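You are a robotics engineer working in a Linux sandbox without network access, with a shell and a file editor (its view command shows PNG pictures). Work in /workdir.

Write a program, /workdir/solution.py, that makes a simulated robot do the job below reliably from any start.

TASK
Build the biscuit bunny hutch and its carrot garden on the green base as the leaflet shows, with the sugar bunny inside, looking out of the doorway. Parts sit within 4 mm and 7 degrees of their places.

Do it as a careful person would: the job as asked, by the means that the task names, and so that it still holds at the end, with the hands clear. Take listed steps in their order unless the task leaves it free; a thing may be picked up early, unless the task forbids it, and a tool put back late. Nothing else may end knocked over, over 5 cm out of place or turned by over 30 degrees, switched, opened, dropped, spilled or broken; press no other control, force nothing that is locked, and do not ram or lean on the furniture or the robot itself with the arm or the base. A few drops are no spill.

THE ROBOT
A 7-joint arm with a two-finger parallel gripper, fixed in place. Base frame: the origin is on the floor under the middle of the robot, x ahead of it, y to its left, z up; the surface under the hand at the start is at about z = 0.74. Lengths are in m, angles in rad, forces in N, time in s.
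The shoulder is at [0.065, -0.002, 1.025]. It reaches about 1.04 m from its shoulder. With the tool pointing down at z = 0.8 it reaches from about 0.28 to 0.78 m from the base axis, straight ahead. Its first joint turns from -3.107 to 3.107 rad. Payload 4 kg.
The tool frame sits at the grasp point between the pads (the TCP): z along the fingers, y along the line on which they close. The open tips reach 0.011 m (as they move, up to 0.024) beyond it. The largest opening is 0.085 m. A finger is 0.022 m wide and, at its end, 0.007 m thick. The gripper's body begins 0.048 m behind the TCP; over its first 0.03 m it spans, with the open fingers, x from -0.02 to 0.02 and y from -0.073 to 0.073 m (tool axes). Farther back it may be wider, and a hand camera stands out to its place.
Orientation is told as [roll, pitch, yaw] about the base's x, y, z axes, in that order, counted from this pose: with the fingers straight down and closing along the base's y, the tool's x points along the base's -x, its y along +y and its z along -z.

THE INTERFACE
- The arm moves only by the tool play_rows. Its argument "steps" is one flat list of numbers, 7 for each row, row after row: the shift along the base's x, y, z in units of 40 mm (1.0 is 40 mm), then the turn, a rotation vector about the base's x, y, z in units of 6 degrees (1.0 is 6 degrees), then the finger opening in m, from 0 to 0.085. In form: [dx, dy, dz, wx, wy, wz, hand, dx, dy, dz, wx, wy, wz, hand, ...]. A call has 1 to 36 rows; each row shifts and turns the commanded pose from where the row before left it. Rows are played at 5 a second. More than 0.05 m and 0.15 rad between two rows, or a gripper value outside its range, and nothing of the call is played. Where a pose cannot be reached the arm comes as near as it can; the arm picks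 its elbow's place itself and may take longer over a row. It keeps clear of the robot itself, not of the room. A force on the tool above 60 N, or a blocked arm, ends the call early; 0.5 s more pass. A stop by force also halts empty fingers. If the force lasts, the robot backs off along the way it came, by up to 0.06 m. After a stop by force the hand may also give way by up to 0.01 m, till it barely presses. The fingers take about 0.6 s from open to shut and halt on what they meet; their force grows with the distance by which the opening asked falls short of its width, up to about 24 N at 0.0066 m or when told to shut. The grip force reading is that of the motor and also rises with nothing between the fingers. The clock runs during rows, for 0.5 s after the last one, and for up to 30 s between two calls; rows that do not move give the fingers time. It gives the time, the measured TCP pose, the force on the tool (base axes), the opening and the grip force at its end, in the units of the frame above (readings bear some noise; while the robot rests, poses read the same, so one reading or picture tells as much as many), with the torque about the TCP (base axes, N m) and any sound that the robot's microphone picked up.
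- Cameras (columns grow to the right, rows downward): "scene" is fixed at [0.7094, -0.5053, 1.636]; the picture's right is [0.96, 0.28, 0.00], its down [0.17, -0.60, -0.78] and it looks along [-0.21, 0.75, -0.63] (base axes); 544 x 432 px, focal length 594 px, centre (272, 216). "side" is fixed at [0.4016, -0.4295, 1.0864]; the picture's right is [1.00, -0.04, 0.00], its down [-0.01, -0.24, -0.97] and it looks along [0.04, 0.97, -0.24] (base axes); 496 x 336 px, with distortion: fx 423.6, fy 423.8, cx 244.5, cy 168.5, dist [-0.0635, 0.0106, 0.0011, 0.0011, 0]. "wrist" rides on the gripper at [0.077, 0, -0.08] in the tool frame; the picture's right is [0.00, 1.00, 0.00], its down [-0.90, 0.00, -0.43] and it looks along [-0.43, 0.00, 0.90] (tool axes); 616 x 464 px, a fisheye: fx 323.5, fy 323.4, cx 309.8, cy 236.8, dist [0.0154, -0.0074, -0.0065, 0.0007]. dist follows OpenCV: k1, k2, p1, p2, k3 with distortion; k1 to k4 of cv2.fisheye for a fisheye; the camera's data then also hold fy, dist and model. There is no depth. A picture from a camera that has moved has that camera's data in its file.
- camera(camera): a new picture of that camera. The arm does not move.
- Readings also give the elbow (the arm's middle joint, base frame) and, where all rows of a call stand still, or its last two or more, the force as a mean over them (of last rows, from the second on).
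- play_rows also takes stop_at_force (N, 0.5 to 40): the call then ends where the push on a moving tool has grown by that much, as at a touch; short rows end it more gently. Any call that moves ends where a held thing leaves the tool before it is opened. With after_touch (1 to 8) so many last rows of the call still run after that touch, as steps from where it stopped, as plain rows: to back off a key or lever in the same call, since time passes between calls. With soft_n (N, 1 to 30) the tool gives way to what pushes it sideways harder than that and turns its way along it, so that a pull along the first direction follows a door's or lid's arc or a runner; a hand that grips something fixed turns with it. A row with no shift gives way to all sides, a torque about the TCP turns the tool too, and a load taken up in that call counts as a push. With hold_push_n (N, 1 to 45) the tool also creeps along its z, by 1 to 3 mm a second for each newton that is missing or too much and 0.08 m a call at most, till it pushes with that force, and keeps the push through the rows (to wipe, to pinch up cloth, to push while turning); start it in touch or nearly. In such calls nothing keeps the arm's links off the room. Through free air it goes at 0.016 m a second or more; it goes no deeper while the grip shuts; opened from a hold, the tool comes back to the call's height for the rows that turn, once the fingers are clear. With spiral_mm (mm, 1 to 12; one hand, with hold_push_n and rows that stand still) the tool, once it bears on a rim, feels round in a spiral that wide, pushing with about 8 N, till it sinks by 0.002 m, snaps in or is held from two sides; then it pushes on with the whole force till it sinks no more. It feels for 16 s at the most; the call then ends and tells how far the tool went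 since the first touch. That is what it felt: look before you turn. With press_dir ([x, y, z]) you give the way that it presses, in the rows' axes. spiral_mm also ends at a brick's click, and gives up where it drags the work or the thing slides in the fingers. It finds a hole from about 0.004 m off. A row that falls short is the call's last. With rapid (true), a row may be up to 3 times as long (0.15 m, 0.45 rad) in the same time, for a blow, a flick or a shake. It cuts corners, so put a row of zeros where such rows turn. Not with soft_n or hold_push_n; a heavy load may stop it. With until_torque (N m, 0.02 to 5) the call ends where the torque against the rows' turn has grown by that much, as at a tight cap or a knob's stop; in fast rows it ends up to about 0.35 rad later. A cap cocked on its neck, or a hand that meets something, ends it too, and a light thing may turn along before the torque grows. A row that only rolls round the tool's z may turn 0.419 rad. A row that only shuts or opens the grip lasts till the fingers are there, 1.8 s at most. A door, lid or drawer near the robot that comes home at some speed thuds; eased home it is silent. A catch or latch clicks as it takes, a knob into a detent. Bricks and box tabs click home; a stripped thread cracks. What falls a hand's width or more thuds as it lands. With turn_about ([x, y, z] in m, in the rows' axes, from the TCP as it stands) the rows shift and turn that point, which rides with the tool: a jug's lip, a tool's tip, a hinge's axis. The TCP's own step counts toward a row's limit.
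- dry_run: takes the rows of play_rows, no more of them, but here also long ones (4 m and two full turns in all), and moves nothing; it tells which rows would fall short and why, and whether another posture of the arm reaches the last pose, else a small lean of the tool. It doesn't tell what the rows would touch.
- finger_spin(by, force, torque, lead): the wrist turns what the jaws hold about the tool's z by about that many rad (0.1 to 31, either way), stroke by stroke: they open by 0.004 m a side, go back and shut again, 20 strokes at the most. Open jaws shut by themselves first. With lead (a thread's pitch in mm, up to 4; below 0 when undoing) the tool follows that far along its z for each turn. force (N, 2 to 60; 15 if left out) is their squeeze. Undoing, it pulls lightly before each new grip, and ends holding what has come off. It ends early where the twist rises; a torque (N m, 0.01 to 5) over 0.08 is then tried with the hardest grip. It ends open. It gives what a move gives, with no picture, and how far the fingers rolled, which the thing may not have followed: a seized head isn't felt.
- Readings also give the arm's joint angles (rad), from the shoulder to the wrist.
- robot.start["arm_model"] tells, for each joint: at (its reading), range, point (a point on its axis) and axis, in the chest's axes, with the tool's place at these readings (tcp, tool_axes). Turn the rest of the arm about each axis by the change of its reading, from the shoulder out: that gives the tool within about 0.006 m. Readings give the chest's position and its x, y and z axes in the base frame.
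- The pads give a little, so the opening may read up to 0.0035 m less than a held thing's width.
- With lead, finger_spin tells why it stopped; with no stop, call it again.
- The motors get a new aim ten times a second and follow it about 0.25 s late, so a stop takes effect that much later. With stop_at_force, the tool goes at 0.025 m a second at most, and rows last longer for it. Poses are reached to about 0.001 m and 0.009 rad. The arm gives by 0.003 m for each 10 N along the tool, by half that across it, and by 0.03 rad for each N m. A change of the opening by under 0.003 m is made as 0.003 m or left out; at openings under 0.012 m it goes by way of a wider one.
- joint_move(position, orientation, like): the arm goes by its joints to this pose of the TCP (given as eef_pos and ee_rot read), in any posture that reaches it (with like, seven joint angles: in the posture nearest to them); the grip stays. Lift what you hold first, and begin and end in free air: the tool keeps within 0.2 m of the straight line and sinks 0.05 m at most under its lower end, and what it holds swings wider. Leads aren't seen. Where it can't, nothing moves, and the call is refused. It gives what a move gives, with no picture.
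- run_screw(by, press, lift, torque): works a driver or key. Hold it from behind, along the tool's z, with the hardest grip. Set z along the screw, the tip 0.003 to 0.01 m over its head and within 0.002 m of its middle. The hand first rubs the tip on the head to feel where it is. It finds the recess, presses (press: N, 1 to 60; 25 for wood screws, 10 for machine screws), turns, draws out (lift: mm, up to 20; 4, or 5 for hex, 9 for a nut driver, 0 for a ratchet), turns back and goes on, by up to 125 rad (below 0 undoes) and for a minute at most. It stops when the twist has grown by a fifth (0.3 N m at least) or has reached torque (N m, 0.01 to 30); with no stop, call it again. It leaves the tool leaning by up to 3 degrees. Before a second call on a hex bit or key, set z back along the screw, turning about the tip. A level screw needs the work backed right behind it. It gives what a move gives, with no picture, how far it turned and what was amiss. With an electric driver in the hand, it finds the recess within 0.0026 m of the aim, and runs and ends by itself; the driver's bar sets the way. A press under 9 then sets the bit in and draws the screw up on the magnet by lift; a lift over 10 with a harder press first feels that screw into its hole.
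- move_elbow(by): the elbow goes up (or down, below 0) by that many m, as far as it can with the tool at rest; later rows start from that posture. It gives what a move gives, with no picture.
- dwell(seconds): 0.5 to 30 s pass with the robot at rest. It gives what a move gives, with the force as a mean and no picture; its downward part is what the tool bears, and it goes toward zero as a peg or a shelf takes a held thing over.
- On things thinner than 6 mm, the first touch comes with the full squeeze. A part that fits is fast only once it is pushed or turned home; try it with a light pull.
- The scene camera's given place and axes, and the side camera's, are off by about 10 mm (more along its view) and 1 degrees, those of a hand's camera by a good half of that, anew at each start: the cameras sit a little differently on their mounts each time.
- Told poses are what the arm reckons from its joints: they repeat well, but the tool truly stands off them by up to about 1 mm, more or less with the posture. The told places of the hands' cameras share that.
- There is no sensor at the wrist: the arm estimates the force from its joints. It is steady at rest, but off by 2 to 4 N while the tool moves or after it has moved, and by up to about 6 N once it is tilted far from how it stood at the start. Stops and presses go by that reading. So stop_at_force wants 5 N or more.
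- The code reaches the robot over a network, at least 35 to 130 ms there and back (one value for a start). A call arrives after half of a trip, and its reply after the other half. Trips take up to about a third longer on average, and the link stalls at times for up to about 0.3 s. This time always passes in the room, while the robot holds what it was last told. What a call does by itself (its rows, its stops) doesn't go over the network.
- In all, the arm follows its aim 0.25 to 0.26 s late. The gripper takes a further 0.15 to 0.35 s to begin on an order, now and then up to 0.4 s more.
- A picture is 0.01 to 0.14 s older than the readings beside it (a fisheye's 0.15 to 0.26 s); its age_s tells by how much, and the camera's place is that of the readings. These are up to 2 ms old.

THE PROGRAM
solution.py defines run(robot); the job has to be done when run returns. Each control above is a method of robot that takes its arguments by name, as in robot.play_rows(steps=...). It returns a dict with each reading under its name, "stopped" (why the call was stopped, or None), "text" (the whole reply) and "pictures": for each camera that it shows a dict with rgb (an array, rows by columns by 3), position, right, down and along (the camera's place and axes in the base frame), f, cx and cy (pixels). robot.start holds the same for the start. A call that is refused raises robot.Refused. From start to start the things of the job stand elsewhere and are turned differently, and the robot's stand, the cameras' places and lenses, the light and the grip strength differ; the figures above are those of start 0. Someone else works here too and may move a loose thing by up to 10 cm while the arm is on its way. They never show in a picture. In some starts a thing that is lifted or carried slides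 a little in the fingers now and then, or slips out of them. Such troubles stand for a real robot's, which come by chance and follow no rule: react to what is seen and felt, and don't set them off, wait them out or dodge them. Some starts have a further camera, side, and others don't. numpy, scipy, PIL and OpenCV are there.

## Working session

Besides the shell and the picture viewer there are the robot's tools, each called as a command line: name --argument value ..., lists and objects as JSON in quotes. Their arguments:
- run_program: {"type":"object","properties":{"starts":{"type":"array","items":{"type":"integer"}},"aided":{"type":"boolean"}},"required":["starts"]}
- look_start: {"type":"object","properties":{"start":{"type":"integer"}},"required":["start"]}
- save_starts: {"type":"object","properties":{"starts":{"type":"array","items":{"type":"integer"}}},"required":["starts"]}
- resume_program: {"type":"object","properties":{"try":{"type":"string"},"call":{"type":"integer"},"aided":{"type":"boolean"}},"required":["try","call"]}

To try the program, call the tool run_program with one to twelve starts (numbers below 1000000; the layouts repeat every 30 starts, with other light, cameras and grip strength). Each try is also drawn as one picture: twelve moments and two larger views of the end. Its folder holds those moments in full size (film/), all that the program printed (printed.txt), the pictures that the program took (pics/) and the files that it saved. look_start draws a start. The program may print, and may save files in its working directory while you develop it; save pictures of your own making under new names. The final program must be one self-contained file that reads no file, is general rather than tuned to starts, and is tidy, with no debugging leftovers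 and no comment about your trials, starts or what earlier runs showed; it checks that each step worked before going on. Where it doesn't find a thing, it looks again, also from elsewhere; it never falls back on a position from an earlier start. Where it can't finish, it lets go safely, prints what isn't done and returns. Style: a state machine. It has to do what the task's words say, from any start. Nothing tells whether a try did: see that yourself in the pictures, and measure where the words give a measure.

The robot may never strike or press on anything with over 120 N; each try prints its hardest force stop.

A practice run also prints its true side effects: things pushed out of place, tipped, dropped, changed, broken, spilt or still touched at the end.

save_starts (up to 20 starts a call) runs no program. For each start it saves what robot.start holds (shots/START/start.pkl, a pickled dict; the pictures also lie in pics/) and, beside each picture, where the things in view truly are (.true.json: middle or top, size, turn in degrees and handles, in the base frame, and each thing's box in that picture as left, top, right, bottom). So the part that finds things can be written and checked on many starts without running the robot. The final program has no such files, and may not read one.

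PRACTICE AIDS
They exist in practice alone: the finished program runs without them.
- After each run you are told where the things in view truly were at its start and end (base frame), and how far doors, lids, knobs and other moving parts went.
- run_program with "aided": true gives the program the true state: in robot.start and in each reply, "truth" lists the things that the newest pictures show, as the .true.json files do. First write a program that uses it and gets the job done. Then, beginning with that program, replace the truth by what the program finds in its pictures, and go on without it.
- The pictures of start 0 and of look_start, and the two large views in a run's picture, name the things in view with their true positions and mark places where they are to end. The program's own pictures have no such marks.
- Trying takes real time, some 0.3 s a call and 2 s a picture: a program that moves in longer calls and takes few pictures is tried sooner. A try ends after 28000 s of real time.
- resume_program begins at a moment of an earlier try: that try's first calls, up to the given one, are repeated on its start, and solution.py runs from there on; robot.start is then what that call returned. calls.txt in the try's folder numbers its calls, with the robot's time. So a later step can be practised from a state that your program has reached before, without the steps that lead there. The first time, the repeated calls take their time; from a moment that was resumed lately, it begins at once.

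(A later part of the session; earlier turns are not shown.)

```bash
cd /workdir && cat src/e*.py src/f*.py
```

```text
# ---------------------------------------------------------------------------------------------
# Finding things: cues that many views agree on, then the fit of a shape
# ---------------------------------------------------------------------------------------------

HUES = ("biscuit", "orange", "yellow", "pink", "leaf", "white", "wood")
CUES = HUES + ("rings", "sugar")
FINE, COARSE = 1.25 * MM, 4 * MM
LOOSE = (4, 4, 4, 12, 12, 12) * MM_DEG
PLUMB = (3, 3, 1, 0.02, 0.02, 3) * MM_DEG
SLOT_LEAN = 25 * DEG
CLEARLY = 1.4


def smooth(image, width):
    return cv2.GaussianBlur(image, (0, 0), width / FINE)


def ring_cue(rgb):
    """Thin dark lines across pale wafer."""
    closed = cv2.morphologyEx(rgb, cv2.MORPH_CLOSE, np.ones((5, 5)))
    dip = 1 - rgb.mean(-1) / (closed.mean(-1) + 1e-3)
    return np.minimum(6 * smooth(np.clip(4 * dip - 0.6, 0, 1) * likeness(closed, "wafer"), 3.5 * MM), 1)


def sugar_cue(rgb):
    """White that is shaded on a small scale, as a figure is and a tray is not."""
    white = smooth(likeness(rgb, "white"), 1 * MM)
    inside = np.clip(2 * cv2.erode(white, np.ones((3, 3))) - 0.6, 0, 1)

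    def mean(image, width):
        return smooth(image * inside, width) / (smooth(inside, width) + 1e-3)

    light = np.log(rgb.mean(-1) + 0.1)
    return np.minimum(12 * mean(np.abs(mean(light, 1.2 * MM) - mean(light, 6 * MM)), 3 * MM), 1) * white


class Volume:
    """A grid over the table that holds, for each cue, the share of the views that show it there."""

    def __init__(self, frame, low, high, views, ignored=()):
        level, margin = 15 * MM, 0.05
        self.plan = Plan(frame, low, high, COARSE)
        fine = Plan(frame, np.subtract(low, margin), np.add(high, margin), FINE)
        rows, columns = self.plan.cells.shape[:2]
        total = np.zeros((len(CUES) + 1, 30, rows, columns), np.float32)
        for view in views:
            rgb, seen = fine.lay(view, level, ignored)
            cues = [smooth(likeness(rgb, hue), 1.5 * MM) for hue in HUES] + [ring_cue(rgb), sugar_cue(rgb), 1]
            images = [(cue * seen).astype(np.float32) for cue in cues]
            eye = carry(inverse(frame), view.eye)
            for layer in range(total.shape[1]):
                scale = (eye[2] - level) / max(eye[2] - layer * COARSE, 1e-3)
                warp = np.c_[np.eye(2) * COARSE * scale, eye[:2] + (self.plan.low - eye[:2]) * scale - fine.low] / FINE
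                for sums, image in zip(total, images):
                    sums[layer] += cv2.warpAffine(image, warp, (columns, rows),
                                                  flags=cv2.INTER_LINEAR | cv2.WARP_INVERSE_MAP)
        self.cues = dict(zip(CUES, total[:-1] / np.maximum(total[-1] + 0.5, 2.5)))

    def scores(self, signs, T):
        """For each cell, how well a thing's signs are met when it has pose T from that cell."""
        product = 1.0
        for cue, points, allowance in signs:
            layers, pad = self.cues[cue], 60
            rows, columns = layers.shape[1:]
            total = np.zeros((rows + 2 * pad, columns + 2 * pad), np.float32)
            for x, y, z in np.round(carry(T, points) / COARSE).astype(int):
                total[pad - y:pad - y + rows, pad - x:pad - x + columns] += layers[np.clip(z, 0, len(layers) - 1)]
            product = product * (total[pad:-pad, pad:-pad] / len(points) + allowance) / (1 + allowance)
        return product

    def score_at(self, signs, T):
        """How well a thing's signs are met when it has pose T."""
        local = inverse(self.plan.frame) @ T
        column, row = np.round((local[:2, 3] - self.plan.low) / COARSE).astype(int)
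        scores = self.scores(signs, shift(*-local[:2, 3]) @ local)
        return scores[row, column] if 0 <= row < len(scores) and 0 <= column < scores.shape[1] else 0.0

    def candidates(self, kind, ways, known):
        """The poses, for each way to rest, at which the cues speak for a kind of thing; scored, the likeliest first."""
        cells = self.plan.cells
        ground = np.zeros(cells.shape[:2])
        for shape, T in known:
            if shape.flat:
                ground[lies_within(carry(self.plan.frame, np.dstack([cells, ground + MM])), [(shape, T)])] = shape.high[2]
        found = []
        for rests in ways:
            footprint = np.ptp(carry(rests[0], kind.shape.corners), axis=0)[:2].max()
            poses, scores = [], []
            for level in np.unique(ground):
                borne = ndimage.maximum_filter(ground == level, int(footprint / 2 / COARSE))
                for T in (shift(z=level) @ rest for rest in rests):
                    if carry(T, kind.shape.corners)[:, 2].min() > -MM and (level == 0 or not kind.shape.flat):
                        poses.append(T)
                        scores.append(self.scores(kind.signs, T) * borne)
            if poses:
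                best, which = np.max(scores, 0), np.argmax(scores, 0)
                for y, x in np.argwhere((best == ndimage.maximum_filter(best, 5)) & (best > kind.faintest)):
                    found.append((best[y, x], self.plan.frame @ shift(*cells[y, x]) @ poses[which[y, x]]))
        found.sort(key=lambda entry: -entry[0])
        return [(score, T) for score, T in found if not lies_within(carry(T, kind.shape.middle), known)]


def core(shape, colour, most=40):
    """Points spread through a shape's solids of one colour."""
    grid = np.stack(np.meshgrid(*(np.arange(np.ceil(a / MM), b / MM) * MM for a, b in zip(shape.low, shape.high))), -1)
    points = grid.reshape(-1, 3)
    depth = np.min([solid.distance(points) for solid in shape.solids if solid.colour == colour], 0)
    points = points[depth < max(0.6 * depth.min(), -2.5 * MM)]
    chosen = [points[0]]
    gaps = np.inf
    while len(chosen) < most:
        gaps = np.minimum(gaps, np.linalg.norm(points - chosen[-1], axis=1))
        if gaps.max() < COARSE:
            break
        chosen.append(points[gaps.argmax()])
    return np.array(chosen)


def lean_of(T):
    """How far a panel leans about its bottom edge."""
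    return float(np.arctan2(T[2, 1], T[2, 2]))


def leaned_in_slot(T, lean):
    """A panel's pose once it has rocked to this lean."""
    return T @ turned_about(pose(), (0, 0, 6 * MM), (lean - lean_of(T), 0, 0))


def resting(shape, lean, yaws, sunk=0, spin=0):
    """A shape's poses about a point of the ground: spun on its face, leaned, at these yaws, sunk by so many mm."""
    leaned = turn(x=lean * DEG) @ turn(y=spin * DEG) @ shift(z=-shape.middle[2])
    lift = -carry(leaned, shape.corners)[:, 2].min() - sunk * MM
    return [shift(z=lift) @ turn(z=yaw * DEG) @ leaned for yaw in yaws]


class Kind:
    """A kind of thing, how it is recognised and, if it is a part, how it is held.

    signs: cues, each with the points (mm) that should show it and how far it may be missing
    rests: the ways in which it usually rests, as resting() takes them; falls: those after a fall
    play: how far (mm, degrees) the thing may be off such a rest, along and about its own axes
    faintest, least: the lowest score of its signs, and the lowest agreement of its outline
    twins: the turns after which it looks the same
    """

    def __init__(self, name, shape, count, signs, rests, play, faintest=0.2, least=0.2, falls=(), twins=(), grasps=()):
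        self.name, self.shape, self.count, self.faintest, self.least = name, shape, count, faintest, least
        self.signs = [(cue, core(shape, cue) if points is None else np.multiply(points, MM), allowance)
                      for cue, points, allowance in signs]
        self.rests, self.falls = ([resting(shape, *way) for way in ways] for ways in (rests, falls))
        self.play = np.multiply(play, MM_DEG)
        self.twins, self.is_round = twins, len(twins) > 2
        self.grasps = sorted(grasps, key=lambda grasp: grasp.cost)

    def centre(self, T):
        return carry(T, self.shape.middle)

    def refine(self, T, views, others, play=None):
        """The best fitting pose near T, and the agreement of the views with it."""
        views = views_of(self.centre(T), views)
        if play is None:
            play = self.play if tilt(T) < 5 * DEG else np.maximum(self.play, LOOSE)
        if self.is_round:
            play = np.r_[play[:5], 0.1 * DEG]
        fitted = fit(self.shape, T, views, play, others, (8, 5, 3, 2))
        better = self.second_guess(T, fitted, views, others)
        if better is not fitted:
            fitted = fit(self.shape, better, views, play * np.repeat([0.5, 1], 3), others, (3, 3, 2, 2))
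        return fitted, agreement(self.shape, fitted, views, others)[0]

    def second_guess(self, start, fitted, views, others):
        """A better start, for kinds whose outline can mislead a fit."""
        return fitted

    def variants(self, T):
        """The poses that a thing last known at T may well have taken by itself."""
        return [T]

    def telltale(self, T, views):
        """0 to 1: how clearly the views show what the outline alone doesn't tell."""
        return 0.0

    def is_evident(self, T, views):
        """Whether views from all round show enough besides the outline to go by."""
        return True


class PanelKind(Kind):
    def refine(self, T, views, others, play=None):
        """Left to itself a panel can't rest at a slight lean: if it fits about as well upright, it is upright."""
        fitted, share = super().refine(T, views, others, play)
        if play is None and tilt(fitted) < 6 * DEG:
            upright = shift(*self.centre(fitted)) @ turn(z=heading(fitted)) @ shift(*-self.shape.middle)
            return max((fitted, 0.85 * share), super().refine(upright, views, others, PLUMB), key=lambda found: found[1])
        return fitted, share

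    def variants(self, T):
        """A panel may lean to either side of its slot."""
        if tilt(T) > SLOT_LEAN:
            return [T]
        return [T] + [leaned_in_slot(T, lean * DEG) for lean in (0, -4, 4, -8, 8, -12, 12, -17, 17, -22, 22)]


class DoorwayKind(PanelKind):
    def telltale(self, T, views):
        """The pale rack shows through the doorway."""
        points = carry(T, [(x * MM, 0, z * MM) for x in (-12, -4, 4, 12) for z in range(20, 46, 5)])
        view = max(views_of(points[0], views), key=lambda view: abs(unit(view.eye - points[0]) @ T[:3, 1])
                   / length(view.eye - points[0]), default=views[0])
        red, blue = hue_of(view.sample(view.project(points)))
        return np.mean(red - blue < 0.45)


class RollKind(Kind):
    def second_guess(self, start, fitted, views, others):
        """The rings repeat, so a fit may be off by one."""
        return max([fitted, fitted @ shift(z=-12 * MM), fitted @ shift(z=12 * MM)],
                   key=lambda T: agreement(self.shape, T, views, others))


class BunnyKind(Kind):
    def second_guess(self, start, fitted, views, others):
        """The outline is nearly round; the face tells the way that the bunny looks."""
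        steps = np.arange(-4.5, 4.6, 1.5) * MM
        moves = np.array([shift(x, y) @ turn(z=yaw * DEG) for x in steps for y in steps for yaw in range(0, 360, 10)])
        poses = np.vstack([start @ moves, fitted @ moves])
        scores = face_evidence(poses, views)
        return poses[scores.argmax()] if scores.max() > 0.5 else fitted

    def is_evident(self, T, views):
        """Much else is white, so the face has to show unless the bunny lies on it."""
        return T[2, 1] > 0.5 or face_evidence(T[None], views)[0] > 0.5


def face_evidence(poses, views):
    """For each pose, how much the views show the bunny's pink ears and dark eyes where they should."""
    def shown(view, points, normal):
        pixels = view.project(np.einsum("nij,kj->nki", poses[:, :3, :3], np.multiply(points, MM)) + poses[:, None, :3, 3])
        facing = (unit(view.eye - poses[:, :3, 3]) * (poses[:, :3, :3] @ unit(normal))).sum(1)
        return view.sample(pixels), np.clip(2 * facing - 0.2, 0, 1) * view.sample(pixels[:, 0], view.unblocked)

    total = np.zeros(len(poses))
    for view, x in itertools.product(views, (-4.3, 4.3)):
        rgb, weight = shown(view, [(x, -2.2, 39.5), (x, -2.2, 43), (x, -2.2, 46.5), (0, -12.2, 29)], (0, -1, 0.15))
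        ear = likeness(rgb, "rose").mean(1)
        around = carry(turn(-0.3, 0, x / 9), [(0, 0, 0), (2.8, 0.4, 0), (-2.8, 0.4, 0), (0, 0.4, 2.8), (0, 0.4, -2.8)])
        rgb, sideways = shown(view, around + (x, -10.8, 32.1), (x / 9, -0.85, 0.3))
        light, fur = rgb.mean(-1), likeness(rgb[:, 1:], "white").mean(1)
        eye = np.clip(4 * (1 - light[:, 0] / (np.sort(light[:, 1:], 1)[:, 1] + 1e-3)), 0, 1)
        total += weight * (ear * fur - 0.15) + sideways * (eye * fur - 0.2) / 2
    return total


def views_of(point, views, most=7):
    """The nearest of the views that show a point."""
    views = [view for view in views if view.sample(view.project(point[None]), view.unblocked)[0] > 0.5]
    return sorted(views, key=lambda view: length(view.eye - point))[:most]


def lies_within(points, things):
    """Whether points are in the box around one of the things."""
    margin = np.array([4, 4, 0]) * MM
    return np.any([(np.abs(carry(inverse(T), points) - shape.middle) < (shape.high - shape.low) / 2 + margin).all(-1)
                   for shape, T in things], 0)


def recognise(volume, kind, count, views, known, crowd=(), hints=(), fallen=False):
    """Up to so many things of a kind, apart from the things known and well clear of a crowd: poses and agreements.

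    Hints are poses that are worth a try wherever the cues speak for them.
    """
    ways, spots = kind.rests + kind.falls * fallen, []
    if fallen:
        hints = [T for hint in hints for T in kind.variants(hint)]
    scores = [volume.score_at(kind.signs, T) for T in hints]
    fits = [(score, *kind.refine(T, views, known)) for score, T in zip(scores, hints) if score > kind.faintest]
    for score, T in volume.candidates(kind, ways, known):
        tried = sum(length(kind.centre(T) - spot) < 30 * MM for spot in spots)
        if tried < len(ways) + 1 and len(spots) < (count + 2) * (len(ways) + 1):
            if clearance([(kind.shape, T)], crowd, 6 * MM) >= 6 * MM:
                spots.append(kind.centre(T))
                fits.append((score, *kind.refine(T, views, known)))
    fits.sort(key=lambda entry: -entry[0] / 2 - entry[2] - kind.telltale(entry[1], views))
    recognise.log = [(round(a, 2), T, round(s, 2)) for s, T, a in fits]  #DEV
    found = []
    for _, T, share in fits:
        if share > kind.least and not lies_within(kind.centre(T), known + [(kind.shape, other) for other, _ in found]):
            found.append((T, share))
    return found[:count]


# ---------------------------------------------------------------------------------------------
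# The arm
# ---------------------------------------------------------------------------------------------

SHOULDER = np.array([0.06, 0.0, 1.025])
UPPER_ARM, FOREARM, HAND = 0.4208, 0.3143, 0.3095
NEAREST, FARTHEST = 0.33, 0.729
DOWN = pose(np.diag([-1.0, 1.0, -1.0]))
CAMERA = shift(0.077, 0, -0.08) @ turn(y=-25.4 * DEG) @ turn(z=90 * DEG)


def wrist_of(T):
    return T[:3, 3] - HAND * T[:3, 2]


def posture(T):
    """With the elbow up: the wrist's distance from the shoulder, its bend and its roll."""
    to, axis = wrist_of(T) - SHOULDER, T[:3, 2]
    span, hinge = length(to), unit([-to[1], to[0], 0])
    dip = np.arccos(np.clip((span ** 2 + FOREARM ** 2 - UPPER_ARM ** 2) / (2 * span * FOREARM), -1, 1))
    forearm = carry(turn(*hinge * dip), to / span)
    joint = np.cross(forearm, axis)
    side = 1.0 if joint @ hinge >= 0 else -1.0
    x, y = side * joint @ T[:3, :2]
    return span, side * np.arctan2(length(joint), forearm @ axis), np.arctan2(x, -y)


def reachable(T):
    span, bend, roll = posture(T)
    return NEAREST - 0.01 < span < FARTHEST + 0.002 and abs(bend) < 2.0 and abs(roll) < 2.85


def within_reach(T, pivot=None):
    """T, leaned about a point (its own origin if none) by as little as brings it within reach."""
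    pivot = T[:3, 3] if pivot is None else pivot
    hand, arm = wrist_of(T) - pivot, SHOULDER - pivot
    a, b, span = length(hand), length(arm), length(hand - arm)
    angles = [np.arccos(np.clip((a * a + b * b - s * s) / (2 * a * b), -1, 1))
              for s in (span, np.clip(span, NEAREST, FARTHEST))]
    return turned_about(T, pivot, unit(np.cross(hand, arm)) * (angles[0] - angles[1]))


def leaned(T, pivot, most):
    """T, leaned sideways about a point till it is just within reach; None if that takes too much."""
    angles = np.linspace(-most, most, 81)
    angles = angles[np.argsort(np.abs(angles))]
    turns = angles[:, None] * unit(np.cross(T[:3, 1], UP))
    wrists = pivot + Rotation.from_rotvec(turns).apply(wrist_of(T) - pivot)
    near = np.flatnonzero(np.linalg.norm(wrists - SHOULDER, axis=1) <= FARTHEST)
    return turned_about(T, pivot, turns[near[0]]) if len(near) else None


def raised(T, height):
    return shift(z=height) @ T


def looking_at(point, ray, bearing, distance):
    """The tool pose, turned toward a bearing, whose camera sees a point along a ray."""
    T = turn(z=bearing) @ DOWN
    T = turn(*rotation_vector(T @ CAMERA @ upright_on(ray @ (T @ CAMERA)[:3, :3]) @ inverse(T @ CAMERA))) @ T
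    T[:3, 3] = point - carry(T @ CAMERA, (0, 0, distance))
    return within_reach(T, point)


def ray_toward(bearing, slant):
    """The direction that is slanted from straight down toward a bearing."""
    return np.array([np.sin(slant) * np.cos(bearing), np.sin(slant) * np.sin(bearing), -np.cos(slant)])


def line(A, B, stride, swing=0.12):
    """Poses from A (left out) straight to B, at most a stride and a swing apart."""
    travel, spin = B[:3, 3] - A[:3, 3], rotation_vector(B @ inverse(A))
    n = max(1, int(np.ceil(max(length(travel) / stride, length(spin) / swing))))
    return [pose((turn(*spin * i / n) @ A)[:3, :3], A[:3, 3] + travel * i / n) for i in range(1, n + 1)]


def sweep_to(A, B, roll, stride=0.035):
    """Poses from A to B that turn the wrist, now at this roll, the way that its range allows."""
    leans, yaws, bearings = [], [], []
    for T in (A, B):
        lean = upright_on(-T[:3, 2])
        leans.append(rotation_vector(lean))
        yaws.append(heading(inverse(lean) @ T @ DOWN))
        bearings.append(np.arctan2(*(wrist_of(T) - SHOULDER)[1::-1]))
    wanted = posture(B)[2] - roll + wrap(bearings[1] - bearings[0])
    spin = wanted + wrap(yaws[1] - yaws[0] - wanted)
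    travel = B[:3, 3] - A[:3, 3]
    n = max(1, int(np.ceil(max(length(travel) / stride, (abs(spin) + length(leans[1] - leans[0])) / 0.13))))
    return [shift(*A[:3, 3] + travel * s) @ turn(*leans[0] + (leans[1] - leans[0]) * s)
            @ turn(z=yaws[0] + spin * s) @ DOWN for s in np.arange(1, n + 1) / n]


class Interrupted(Exception):
    """A move ended early."""


class Dropped(Interrupted):
    """What the fingers held has slipped out."""


class Arm:
    """The robot's controls in terms of tool poses."""

    def __init__(self, robot):
        self.robot = robot
        self.read(robot.start)
        self.opening = min(self.gap, WIDE_OPEN)

    def read(self, reply):
        self.T = pose(Rotation.from_euler("xyz", reply["ee_rot"]).as_matrix(), reply["eef_pos"]) @ DOWN
        self.gap, self.grip = reply["finger_gap"], reply["grip_force"]
        self.roll = reply["joint angles"][6]

    def rows(self, poses):
        rows, last = [], self.T
        for goal in poses:
            for T in line(last, goal, 0.045, 0.145):
                rows.append([*(T[:3, 3] - last[:3, 3]) / 0.04, *rotation_vector(T @ inverse(last)) / (6 * DEG),
                             self.opening])
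                last = T
        return np.array(rows)

    def play(self, poses, **options):
        """Goes through the poses; tells why it stopped early, if it did."""
        rows = self.rows(poses)
        for i in range(0, len(rows), 36):
            reply = self.robot.play_rows(steps=rows[i:i + 36].ravel().tolist(), **options)
            self.read(reply)
            if reply["stopped"] and "left the tool" in reply["stopped"]:
                raise Dropped(reply["stopped"])
            if reply["stopped"]:
                return reply["stopped"]
        return None

    def follow(self, poses):
        """Goes through the poses and comes to rest at the last."""
        stopped = self.play([*poses, poses[-1]])
        if stopped or not self.is_at(poses[-1], 6 * MM, 3 * DEG):
            raise Interrupted(stopped or "the arm fell short")

    def is_at(self, T, distance, angle):
        miss = offset(self.T, T)
        return length(miss[:3]) < distance and length(miss[3:]) < angle

    def settle(self, T, grasp=pose()):
        """Goes straight to a pose nearby, as exactly as the arm can; with a grasp, it minds the held part's foot."""
        foot = inverse(grasp)[:3, 3]
        for _ in range(3):
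            if length(carry(T, foot) - carry(self.T, foot)) > 0.35 * MM or not self.is_at(T, MM, 0.3 * DEG):
                self.follow(line(self.T, T, 15 * MM))

    def feel(self, poses, force):
        """Goes slowly through the poses; tells whether a touch ended the move."""
        return bool(self.play(poses, stop_at_force=force))

    def set_opening(self, opening):
        self.opening = float(np.clip(opening, 0, WIDE_OPEN))
        self.play([self.T] * 4)

    def snap(self):
        """A wrist picture, and the fingers as they stand in it."""
        return self.robot.camera(camera="wrist")["pictures"]["wrist"], [(fingers(self.gap), self.T)]
```

```bash
cd /workdir && cat src/g*.py
```

```text
# ---------------------------------------------------------------------------------------------
# The parts, how they are held, and where the leaflet puts them
# ---------------------------------------------------------------------------------------------

class Grasp:
    """A way to hold a part: the tool's pose in the part's frame, the width that the pads meet, and the squeeze."""

    def __init__(self, T, width, squeeze, cost):
        self.T, self.width, self.squeeze, self.cost = T, width, squeeze, cost


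def grasps(point, width, squeeze, bites, pitches, spins=((0, 0),), lying=False):
    """Ways to hold a part (mm, degrees).

    The pads close on a point, from any of the spins about the part's z (each with a cost) and with
    the fingers at any of the pitches. They reach beyond that point by one of the bites: with their
    tips or, on a part that lies, with their lowest corners.
    The opening asked lies under the part's width by the squeeze: brittle parts get little.
    """
    found = []
    for (spin, cost), pitch, bite in itertools.product(spins, pitches, bites):
        cost += abs(abs(pitch) - pitches[0]) / 120 + (bites[0] - bite) / 15 + lying
        aside, angle = 0.0, pitch * DEG
        if lying and pitch % 90:
            bite /= abs(np.sin(angle)) + abs(np.cos(angle))
            aside = (bite - 11) * np.sign(np.sin(2 * angle))
        T = (shift(*np.multiply(point, MM)) @ turn(z=spin * DEG) @ turn(y=angle) @ DOWN
             @ shift(aside * MM, 0, bite * MM - tip_reach(width * MM)))
        found.append(Grasp(T, width * MM, squeeze * MM, cost))
    return found


HALF, ROUND = range(0, 180, 10), range(0, 360, 15)
LEVEL, SLOTTED = (8, 8, 0.5, 0.2, 0.2, 3), (6, 6, 1, 8, 1, 8)
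PITCHES = (0, -10, 10, -20, 20, -30, 30, -40, 40, -50, 50)
LYING_PITCHES = [side * pitch for pitch in (50, 40, 60, 70, 90, 110, 130) for side in (1, -1)]
HALF_TURNS = [pose(), turn(z=np.pi)]
ALL_TURNS = [turn(z=spin * DEG) for spin in ROUND]
PANEL_FALLS = [(90, ROUND)] + [(lean, ROUND, 0, spin) for lean in (75, 55, 35, 10) for spin in (0, 90, 180, 270)]


def panel_kind(name, shape, count, ways, sort=PanelKind):
    return sort(name, shape, count, [(shape.colours[0], None, 0)], [(0, HALF, 10)], SLOTTED, 0.3, 0.28,
                PANEL_FALLS, HALF_TURNS, ways)


def edge_grasps(x, heights, width):
    """Ways to take a panel that lies flat by two edges."""
    return [grasp for z in heights for grasp in grasps((x, 0, z), width, 3, (1.9,), LYING_PITCHES, [(90, 0)], True)]


GABLE_GRASPS = grasps((0, 0, 80), 6.5, 4, (10, 7), PITCHES)
DOORWAY_GABLES = panel_kind("doorway gable", DOORWAY_GABLE, 1,
                            GABLE_GRASPS + edge_grasps(31.25, (32,), 25.5) + edge_grasps(-31.25, (32,), 25.5), DoorwayKind)
WINDOW_GABLES = panel_kind("window gable", WINDOW_GABLE, 1, GABLE_GRASPS)
WALLS = panel_kind("biscuit wall", WALL, 2, grasps((0, 0, 50), 6.8, 4, (10, 7, 4), PITCHES) + edge_grasps(0, (32, 44), 57.5))
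FENCES = panel_kind("sugar fence", FENCE, 3, grasps((0, 0, 27), 7, 4, (7, 4), PITCHES) + edge_grasps(0, (21,), 71.4))
ROOFS = Kind("biscuit roof", ROOF, 2, [("pink", None, 0), ("leaf", [(0, 0, 15)], 0.5)], [(0, HALF)],
             (6, 6, 5, 8, 8, 8), 0.3, 0.13, [(18, ROUND), (0, ROUND, 0, 18), (0, ROUND, 0, 36), (36, ROUND)], HALF_TURNS,
             grasps((0, 0, 15), 14.7, 2.4, (6, 4, 2), PITCHES[:5], [(spin, (spin % 90 > 0) / 5) for spin in ROUND[:12]]))
ROLLS = RollKind("wafer roll", ROLL, 1, [("rings", [(0, 0, z) for z in range(-40, 41, 5)], 0)],
                 [(90, range(0, 180, 6))], (6, 6, 6, 8, 8, 1), 0.15, 0.25, [(78, ROUND), (60, ROUND), (40, ROUND)],
                 [spin @ flip for spin in ALL_TURNS for flip in (pose(), turn(x=np.pi))],
                 grasps((0, 0, 0), 12.4, 0.8, (3, 2), (90, 80, 100, 70, 110)))
CARROTS = Kind("marzipan carrot", CARROT, 4, [("orange", None, 0), ("leaf", [(0, 0, 42)], 0.5)],
               [(0, [0]), (88, ROUND), (60, ROUND)], (5, 5, 3, 1, 1, 0.1), 0.1, 0.25, [(30, ROUND), (115, ROUND)], ALL_TURNS,
               grasps((0, 0, 28), 14.8, 3, (6, 3, 0), PITCHES) + grasps((0, 0, 27), 14.8, 3, (5.5, 4), LYING_PITCHES, lying=True))
BUNNY_SPINS = [(spin, np.cos(spin * DEG) ** 4 + (spin > 180) / 4) for spin in ROUND]
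BUNNIES = BunnyKind("sugar bunny", BUNNY, 1, [("sugar", core(BUNNY, "white") / MM, 0)],
                    [(0, [0]), (90, ROUND), (65, ROUND)], (6, 6, 2, 1, 1, 15), 0.3, 0.13, [(35, ROUND), (110, ROUND)], [pose()],
                    grasps((0, 0, 11), 26.3, 3, (3.5, 2), PITCHES, BUNNY_SPINS)
                    + grasps((0, 0, 12), 26.3, 3, (7,), LYING_PITCHES, BUNNY_SPINS, True))
PANEL_KINDS = [DOORWAY_GABLES, WINDOW_GABLES, WALLS, FENCES]
PART_KINDS = [*PANEL_KINDS, ROOFS, ROLLS, CARROTS, BUNNIES]


def along(outline, height, spacing=15):
    """Points along an open outline at one height."""
    return [(*point, height) for a, b in zip(outline, outline[1:])
            for point in np.linspace(a, b, int(length(np.subtract(b, a)) / spacing) + 1, endpoint=False)]


def rack_kind(name, width, depth, height):
    shape = Shape([Solid(slab(rounded(width, depth, 4), 0, height), "white")], spacing=5 * MM, flat=True)
    inner, outer = (rectangle(0, 0, width + more, depth + more) for more in (-10, 16))
    signs = [("white", along(inner + inner[:1], height), 0), ("wood", along(outer + outer[:1], height), 0.2)]
    return Kind(name, shape, 1, signs, [(0, range(0, 180, 3))], LEVEL)


TRAY = rack_kind("tray", 270, 104, 5)
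FIXTURE_KINDS = [
    Kind("leaflet", LEAFLET, 1, [("white", along([(-204, 4), (204, 4)], 7), 0),
                                 ("wood", along([(-222, 40), (-222, -9), (222, -9), (222, 40)], 0), 0)],
         [(0, range(-12, 13, 2))], LEVEL),
    rack_kind("wall rack", 126, 200, 14), rack_kind("fence rack", 110, 210, 14), TRAY,
    Kind("bottle", BOTTLE, 4, [("sugar", lathe([(12, 68), (0, 88)], 8), 0), ("wood", lathe([(26, 72)], 12), 0.3)],
         [(0, [0])], LEVEL, least=0.17)]


class Part:
    """A part that has been found, and the place that it has been put in, if any."""

    def __init__(self, kind, T):
        self.kind, self.T, self.place, self.views, self.is_stuck = kind, T, None, [], False

    @property
    def thing(self):
        return self.kind.shape, self.T

    @property
    def centre(self):
        return self.kind.centre(self.T)

    @property
    def is_askew(self):
        """Whether it lies or leans, or rests on something else."""
        return abs(tilt(self.T) - tilt(self.kind.rests[0][0])) > (3 if self.kind is ROOFS else 12) * DEG


class Place:
    """Where a part goes in the base's frame, and how deep (mm) it sits there in a slot or a hole."""

    def __init__(self, name, kind, position, depth, rotation=pose()):
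        self.name, self.kind, self.depth = name, kind, depth * MM
        self.T = shift(*np.multiply(position, MM)) @ rotation


ACROSS = turn(z=90 * DEG)
STEPS = [
    [Place("the bunny", BUNNIES, (-60, -5, 10), 6)],
    [Place("the window gable", WINDOW_GABLES, (-60, 37, 4), 12)],
    [Place("a side wall", WALLS, (x, 0, 4), 12, ACROSS) for x in (-99, -21)],
    [Place("the doorway gable", DOORWAY_GABLES, (-60, -37, 4), 12)],
    [Place("a roof", ROOFS, (-60 + 24.4 * side, 0, 85.3), 0, turn(y=side * SLOPE)) for side in (-1, 1)],
    [Place("the wafer roll", ROLLS, (-60, 0, 108.8), 0, turn(x=90 * DEG) @ ACROSS)],
    [Place("a carrot", CARROTS, (x, y, 4), 12) for x in (40, 80) for y in (19, -19)],
    [Place("a fence", FENCES, (62, 50, 4), 12), Place("a fence", FENCES, (112, 0, 4), 12, ACROSS),
     Place("a fence", FENCES, (62, -50, 4), 12)],
]
PLACES = [place for step in STEPS for place in step]
ROOF_STEP, FENCE_STEP = STEPS[4], STEPS[7]
ON_HUTCH = STEPS[4] + STEPS[5]
# The slots in which a wall or a fence may stand for a while, to be taken up with another grasp
SPARE_SLOTS = [Place("a spare slot", kind, (0, 0, 0), 12, slot.T) for kind in (WALLS, FENCES) for slot in FENCE_STEP]


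def block(xs, ys, zs, flat=False):
    return Shape([Solid(box(xs, ys, zs), "wood")], spacing=0.1, flat=flat)


IN_PLACE = (2, 2, 1.5, 5, 5, 10) * MM_DEG
BASE_DRIFT = (1, 1, 0.2, 0.05, 0.05, 0.3) * MM_DEG
NEAR_ENOUGH, TRUE_ENOUGH = 3.2 * MM, 5.5 * DEG
WORK_AREA = (-0.44, -0.28), (0.56, 0.25)
TABLE_TOP = block((-600, 800), (-400, 400), (-100, 0), flat=True)
OUT_OF_BOUNDS = [(block((-700, -455), (-400, 400), (0, 800)), pose()), (block((-600, 800), (255, 500), (0, 800)), pose()),
                 (LEAFLET, shift(0.65, 0.075))]
UNSEEN = [(block((-400, 600), (-260, 250), (0, 100)), pose()), (LEAFLET, shift(-0.05, 0.08)), (LEAFLET, shift(0.07, 0.08))]


class Scene:
    """What is known of the table: the base, the things around it, and the parts."""

    def __init__(self, base):
        self.base, self.fixtures, self.parts = base, [], []

    def things(self, without=None):
        """The shapes and poses of all that is known. A roof in its place lies as the gables make it lie."""
        return [(BASE, self.base), *self.fixtures] + [(ROOF, self.goal(part.place)) if part.place in ROOF_STEP else part.thing
                                                      for part in self.parts if part is not without]

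    def on_base(self, things):
        return [(shape, self.base @ T) for shape, T in things]

    def obstacles(self, without=None):
        """All that the hand keeps clear of; before the first survey, all room that things may take up."""
        unseen = [] if self.fixtures else UNSEEN
        return self.things(without) + self.on_base([(TABLE_TOP, pose()), *OUT_OF_BOUNDS, *unseen])

    def part_at(self, place):
        return next((part for part in self.parts if part.place is place), None)

    def goal(self, place):
        """The pose for a place. What lies on the hutch goes by where the gables stand in their slots."""
        gables = [self.part_at(step[0]) for step in (STEPS[1], STEPS[3])]
        if place not in ON_HUTCH or None in gables:
            return self.base @ place.T
        back, front = (carry(inverse(self.base @ gable.place.T) @ gable.T, (0, 0, 0.07))[0] for gable in gables)
        ridge = (-60 * MM, 0, 0)
        return self.base @ shift((back + front) / 2) @ turned_about(place.T, ridge, UP * (front - back) / (74 * MM))

    def lying_over(self, place):
        """The topmost of the parts that lie on the hutch and have to come off before a place can be worked at."""
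        later = {other.kind for other in PLACES[PLACES.index(place):]} - {place.kind}
        over = [part for part in self.parts if part.kind in later and part.centre[2] > TABLE + 75 * MM]
        return max(over, key=lambda part: part.centre[2], default=None)

    def is_in_place(self, part, place):
        """Whether a part is in a place, well within what the task allows."""
        goal, kind = self.base @ place.T, part.kind
        misses = [inverse(goal @ twin) @ part.T for twin in kind.twins]
        angle = min(tilt(miss) if kind.is_round else length(rotation_vector(miss)) for miss in misses)
        _off(self, part, place, goal, angle)  #DEV
        return length(part.centre - kind.centre(goal)) < NEAR_ENOUGH and angle < TRUE_ENOUGH

    def confirm(self, part, play=None):
        """Fits a part to its views; tells whether they, and the last one above all, show it there."""
        kind, others = part.kind, self.things(part)
        T, share = part.T, 0.0
        for start in kind.variants(part.T):
            if share < CLEARLY * kind.least:
                T, share = max((T, share), kind.refine(start, part.views, others, play), key=lambda found: found[1])
        last, extent = agreement(kind.shape, T, part.views[-1:], others)
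        _confirmed(self, part, T, share, last)  #DEV
        if part.place is None:
            seen = share > kind.least and (1.5 * last > kind.least or extent < 60) and kind.is_evident(T, part.views)
        else:
            seen = share > 0.7 * kind.least
        if seen:
            part.T = T
        return seen

    def doubtful(self, views):
        """The parts that these views should show in their places, and don't. Under the roof nothing shows or stirs."""
        doubts, covered = [], (BUNNIES, WALLS) if any(map(self.part_at, ROOF_STEP)) else ()
        for part in self.parts:
            if part.place is not None and part.kind not in covered and agreement(*part.thing, views, self.things(part))[1] > 200:
                part.views = sorted(views, key=lambda view: agreement(*part.thing, [view], self.things(part))[1])[-4:]
                if not (self.confirm(part, IN_PLACE) and self.is_in_place(part, part.place)):
                    doubts.append(part)
        return doubts

    def move_base(self, base):
        for part in self.parts:
            if part.place is not None:
                part.T = base @ inverse(self.base) @ part.T
        self.base = base

    def confirm_base(self, views, load=None):
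        """Fits the base to fresh views; tells whether they show it where it was."""
        others = self.things(load)[1:]
        base = fit(BASE, self.base, views, BASE_DRIFT, others, (6, 4, 3, 2))
        share = agreement(BASE, base, views, others)
        _note("   base %.2f %d" % share, _r(offset(self.base, base)))  #DEV
        if share[0] > 0.2:
            self.move_base(base)
        return share[0] > 0.2

    def find_base_again(self, views):
        """Follows the base if it has been moved."""
        if not self.confirm_base(views):
            base = max((spot_base(view, self.base[:3, 3], 0.3, 3 * MM) for view in views[:4]), key=lambda found: found[0])[1]
            self.move_base(fit(BASE, base, views, LEVEL * MM_DEG, reaches=(16, 16, 10, 6, 4, 3, 2)))

    def take_stock(self, views, load=None):
        """Finds the fixtures and the loose parts anew: first those that clearly rest as usual, then the others."""
        volume = Volume(self.base, *WORK_AREA, views)
        loose = [part for part in self.parts if part.place is None and part is not load]
        self.fixtures, self.parts = [], [part for part in self.parts if part not in loose]
        for kind in FIXTURE_KINDS:
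            self.fixtures += [(kind.shape, T) for T, _ in recognise(volume, kind, kind.count, views, self.things(load))]
        for fallen in (False, True):
            wanted = [(kind, kind.count - sum(part.kind is kind for part in self.parts)) for kind in PART_KINDS]
            if fallen and any(count for _, count in wanted):
                volume = Volume(self.base, *WORK_AREA, views, [part.thing for part in self.parts if part is not load])
            for kind, count in wanted:
                if count:
                    crowd = self.on_base(OUT_OF_BOUNDS)
                    if kind is BUNNIES:
                        crowd += [part.thing for part in self.parts if part.kind in PANEL_KINDS and part.place is None]
                    hints = [self.goal(place) for place in PLACES if place.kind is kind and not self.part_at(place)]
                    hints += [part.T for part in loose if part.kind is kind]
                    found = recognise(volume, kind, count, views, self.things(load), crowd, hints, fallen)
                    self.parts += [Part(kind, T) for T, share in found if fallen or share > CLEARLY * kind.least]
```

```bash
cd /workdir && cat src/h*.py
```

```text
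# ---------------------------------------------------------------------------------------------
# Planning: grasps, ways and points of view
# ---------------------------------------------------------------------------------------------

APPROACH_ROOM, RELEASE_ROOM, SLACK = 13 * MM, 8 * MM, 5.5 * MM
FAIR_COST, STAGE_COST = 6.0, 4.0


def strain(T):
    """A cost for how awkwardly the arm holds a pose."""
    span, bend, roll = posture(T)
    slant = np.pi - tilt(T)
    return (slant / 2 + slant ** 2 + 2 * max(0, abs(roll) - 2.4) + 4 * max(0, 0.25 - abs(bend))
            + 15 * max(0, span - 0.715, 0.35 - span))


class Stance:
    """How the hand stands at a part that has pose T; its cost is inf if it can't.

    held: the tool while it holds the part. At the end of the arm's reach it leans about the part's foot.
    loose: the tool with the part free between the fingers; it leans about the finger tips instead.
    clear: the tool drawn back till the tips are past the part.
    """

    def __init__(self, kind, T, grasp, room, cost=0.0):
        self.kind, self.T, self.grasp, self.opening, self.cost = kind, T, grasp, grasp.width + room, np.inf
        self.held = self.loose = ideal = T @ grasp.T
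        if ideal[2, 2] > -0.45 or self.opening > WIDE_OPEN:
            return
        tips = carry(ideal, (0, 0, tip_reach(grasp.width)))
        if not reachable(ideal):
            self.held, self.loose = leaned(ideal, T[:3, 3], 10 * DEG), leaned(ideal, tips, 13 * DEG)
            if self.held is None or self.loose is None or not reachable(self.held):
                return
        back = ((tips - carry(T, kind.shape.corners)) @ ideal[:3, 2]).max() + 15 * MM
        self.clear = within_reach(self.loose @ shift(z=-np.clip(back, 45 * MM, 65 * MM)))
        self.lean = 0.0 if self.held is ideal else length(offset(ideal, self.held)[3:])
        if reachable(self.clear):
            self.cost = cost + strain(self.held) + 9 * self.lean

    def moved(self, move):
        """The same stance after a small move of the part."""
        stance = Stance(self.kind, move @ self.T, self.grasp, self.opening - self.grasp.width)
        if stance.cost == np.inf:
            raise Interrupted("the part is out of reach")
        return stance

    def lifted(self, height):
        """The tool with the part raised straight up."""
        return within_reach(raised(self.held, height), self.T[:3, 3] + height * UP)

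    def crowding(self, obstacles):
        """A cost for how near the hand comes to other things; inf if it would touch one."""
        poses = [self.loose, *line(self.loose, self.clear, 25 * MM), self.lifted(20 * MM)]
        ground, others = ([thing for thing in obstacles if thing[0].flat == flat] for flat in (True, False))
        jaws = [(fingers(self.grasp.width), self.held)] + [(fingers(self.opening), T) for T in poses]
        cost = 0.0
        for bodies, things, least, ample in (
                (jaws, ground, 0.4 * MM, 3 * MM), (jaws, others, 0.7 * MM, 8 * MM),
                ([(WRIST, T) for T in poses], obstacles + [(self.kind.shape, self.T)], 6 * MM, 20 * MM)):
            gap = clearance(bodies, things, ample)
            if gap < least:
                return np.inf
            cost += (ample / gap - 1) / 3
        return cost


@lru_cache(maxsize=None)
def fits_around(kind, grasp, room):
    """Whether the hand, opened by so much more than a grasp takes, keeps clear of the part itself."""
    return clearance([(fingers(grasp.width + room), grasp.T)], [(kind.shape, pose())], 2 * MM) > 1.2 * MM


class Stop:
    """Where a part rests, now or in a place that it may go to, and the stances that the hand can take there."""

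    def __init__(self, scene, part, place=None):
        self.kind, self.place, self.obstacles = part.kind, place, scene.obstacles(part)
        self.options, self.best = {}, {}
        T = part.T if place is None else scene.goal(place)
        if self.kind.is_round and tilt(T) > 10 * DEG:
            T = T @ turn(z=np.arctan2(T[2, 1], T[2, 0]))
        # Where the fingers need the room, a small part is let go a little high.
        drops = (0, 2, 4) if place in PLACES and self.kind in (BUNNIES, CARROTS) else (0,)
        self.poses = [(drop / 5, raised(T, drop * MM) @ twin) for drop in drops for twin in self.kind.twins]
        self.rooms = [(0, APPROACH_ROOM), (1 / 3, RELEASE_ROOM)] if place is None else [(0, RELEASE_ROOM)]

    def within_reach(self, grasp):
        """The stances with a grasp that the arm can reach, the cheapest first."""
        if grasp not in self.options:
            stances = [Stance(self.kind, T, grasp, room, cost + more) for cost, T in self.poses
                       if T[2, :3] @ grasp.T[:3, 2] < -0.45 for more, room in self.rooms]
            self.options[grasp] = sorted((s for s in stances if s.cost < np.inf), key=lambda stance: stance.cost)
        return self.options[grasp]

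    def stance(self, grasp):
        """The best of them that keeps clear of everything, and its cost."""
        if grasp not in self.best:
            best = None, np.inf
            for stance in self.within_reach(grasp):
                if stance.cost < best[1] and fits_around(self.kind, grasp, stance.opening - grasp.width):
                    best = min(best, (stance, stance.cost + stance.crowding(self.obstacles)), key=lambda entry: entry[1])
            self.best[grasp] = best
        return self.best[grasp]


def link(start, end, limit=np.inf):
    """The best stance for taking a part from one stop to another, and the whole cost; None if none is under the limit."""
    best = None
    for grasp in start.kind.grasps:
        if grasp.cost < limit and start.within_reach(grasp) and end.within_reach(grasp):
            if grasp.cost + start.within_reach(grasp)[0].cost + end.within_reach(grasp)[0].cost < limit:
                stance, cost = start.stance(grasp)
                if grasp.cost + cost < limit and grasp.cost + cost + end.stance(grasp)[1] < limit:
                    best, limit = stance, grasp.cost + cost + end.stance(grasp)[1]
    return best, limit


def best_pair(scene, parts, places):
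    """The part and the place to go on with, and a stance for taking it there directly if there is one.

    A part that is in a place already comes first. Of those that lie askew, small ones go early, while there is
    room to bring them in aslant, and panels go last.
    """
    best, limit = None, np.inf
    for (rank, place), part in itertools.product(enumerate(places), parts):
        there = length(part.centre - part.kind.centre(scene.goal(place))) < 12 * MM
        bias = rank / 2 - 40 * there + part.is_askew * (12 if part.kind in PANEL_KINDS else -12)
        stance, cost = link(Stop(scene, part), Stop(scene, part, place), min(10, limit - bias))
        if bias + cost < limit - 1e-9:
            best, limit = (part, place, stance), bias + cost
    return best


def free_spots(scene, part, count=3):
    """Points on the table or the tray, in the base's frame, that have the most room around them."""
    things = [(shape, inverse(scene.base) @ T) for shape, T in scene.things(part)]
    points = np.array([(u, v, 0) for u in np.arange(-0.33, 0.43, 0.015) for v in np.arange(-0.2, 0.06, 0.015)])
    room = np.full(len(points), 0.1)
    for shape, T in things:
        if shape is TRAY.shape:
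            beyond = (np.abs(carry(inverse(T), points)) - shape.high)[:, :2].max(1)
            points[beyond < 0, 2] = shape.high[2]
            room = np.minimum(room, 3 * (np.abs(beyond) - part.kind.shape.radius) + 0.04)
        else:
            corners = carry(T, shape.corners)[:, :2]
            sides = ConvexHull(corners).equations
            room = np.minimum(room, (points[:, :2] @ sides[:, :2].T + sides[:, 2]).max(1))
    merit = room - np.abs(np.linalg.norm(carry(scene.base, points)[:, :2], axis=1) - 0.55) / 4
    spots = []
    for i in np.argsort(-merit):
        if len(spots) < count and room[i] > part.kind.shape.radius + 6 * MM:
            if all(length(points[i] - spot) > 0.08 for spot in spots):
                spots.append(points[i])
    return spots


def stages(scene, part):
    """Stops at which a part may be set down on its way, to be taken up with another grasp."""
    kind = part.kind
    places = [slot for slot in SPARE_SLOTS if slot.kind is kind
              and not lies_within(carry(scene.goal(slot), (0, 0, 20 * MM)), scene.things(part))]
    upper_side = 90 * DEG if kind in PANEL_KINDS else np.arctan2(part.T[2, 1], part.T[2, 0])
    lying = turn(y=-90 * DEG) @ turn(z=-upper_side)
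    for spot in free_spots(scene, part):
        for rest in {ROOFS: [pose()], BUNNIES: [pose(), lying]}.get(kind, [lying]):
            rest = shift(*-carry(rest, kind.shape.middle)[:2], -carry(rest, kind.shape.corners)[:, 2].min()) @ rest
            places += [Place("a free spot", kind, spot / MM, 0, turn(z=yaw * DEG) @ rest) for yaw in range(0, 360, 45)]
    return [Stop(scene, part, place) for place in places]


def plan_route(scene, part, place):
    """The stance for taking up a part and where to put it: in its place, or else at a stage on the way there.

    With no place given any stage will do. Both are None if there is no route.
    """
    start = Stop(scene, part)
    goal = place and Stop(scene, part, place)
    stance, cost = link(start, goal) if goal else (None, np.inf)
    best = (stance, place) if stance else (None, None)
    if cost < FAIR_COST:
        return best
    others = stages(scene, part)
    rest = {stop: STAGE_COST + (link(stop, goal, cost - STAGE_COST)[1] if goal else 0) for stop in others}
    for _ in range(2):
        for stop in sorted(others, key=rest.get):
            if rest[stop] < cost:
                stance, first = link(start, stop, cost - rest[stop])
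                if stance:
                    best, cost = (stance, stop.place), first + rest[stop]
        if cost < np.inf:
            break
        onward = sorted((stop for stop in others if rest[stop] < np.inf), key=rest.get)[:4]
        rest = {stop: min((STAGE_COST + link(stop, then)[1] + rest[then] for then in onward), default=np.inf)
                for stop in others}
    return best


def plan_way(start, roll, goal, shapes, obstacles):
    """Poses from start to goal along which the shapes (each with its pose on the tool) keep clear."""
    def gap(poses):
        return clearance([(shape, T @ mount) for T in poses for shape, mount in shapes], obstacles, 0.02)

    ample = min(0.018, gap([start]) - MM, gap([goal]) - MM)
    top, best = max(start[2, 3], goal[2, 3]), (0.0, None)
    for rise, inward in itertools.product((0, 0.03, 0.06, 0.1, 0.15, 0.2), (0, 0.07)):
        A, B = (within_reach(shift(*-inward * unit([*T[:2, 3], 0]) + UP * (top + rise - T[2, 3])) @ T) for T in (start, goal))
        up, down = line(start, A, 0.025), line(B, goal, 0.025)
        across = [within_reach(T) for T in sweep_to(A, B, roll)]
        way = up + across + down
        if all(abs(posture(T)[1]) < 2.05 for T in way):
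            halves = [line(P, Q, 0.015, 0.07) for P, Q in zip(way, way[1:])]
            room = min(gap(across) - 0.018, gap(itertools.chain(*halves)) - ample)
            if room >= 0:
                return way
            best = max(best, (gap(itertools.chain(*halves)), way), key=lambda entry: entry[0])
    return best[1]


def has_room(scene, T):
    """Whether the arm can bring the open hand to a pose, well clear of everything."""
    return reachable(T) and clearance([(fingers(WIDE_OPEN), T), (WRIST, T)], scene.obstacles(), 0.02) > 0.018


def plan_overview(scene, point, bearing, slant, distance):
    """A tool pose that sees a point toward a bearing, from at least a distance; None if there is none."""
    poses = (looking_at(point, ray_toward(bearing, slant), bearing, distance + more) for more in np.arange(0, 0.16, 0.03))
    return next((T for T in poses if has_room(scene, T)), None)


def plan_view(scene, point, bearings, roll, nearest=0.17):
    """A tool pose that sees a point closely, looking toward about one of the bearings; None if there is none."""
    options = []
    for bearing, turned, slant, more, facing in itertools.product(
            bearings, (0, -25, 25), (40, 25), (0, 0.05, 0.11), range(0, 360, 30)):
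        ray = ray_toward(bearing + turned * DEG, slant * DEG)
        T = looking_at(point, ray, bearing + facing * DEG, nearest + more)
        bent = np.arccos(min(1, (T @ CAMERA)[:3, 2] @ ray))
        cost = strain(T) + abs(posture(T)[2] - roll) / 6 + abs(turned) / 60 + (40 - slant) / 40 + 6 * more + 2 * bent
        options.append((cost, T))
    return next((T for _, T in sorted(options, key=lambda option: option[0])
                 if has_room(scene, T) and not hidden((T @ CAMERA)[:3, 3], point[None], scene.fixtures).any()), None)
```

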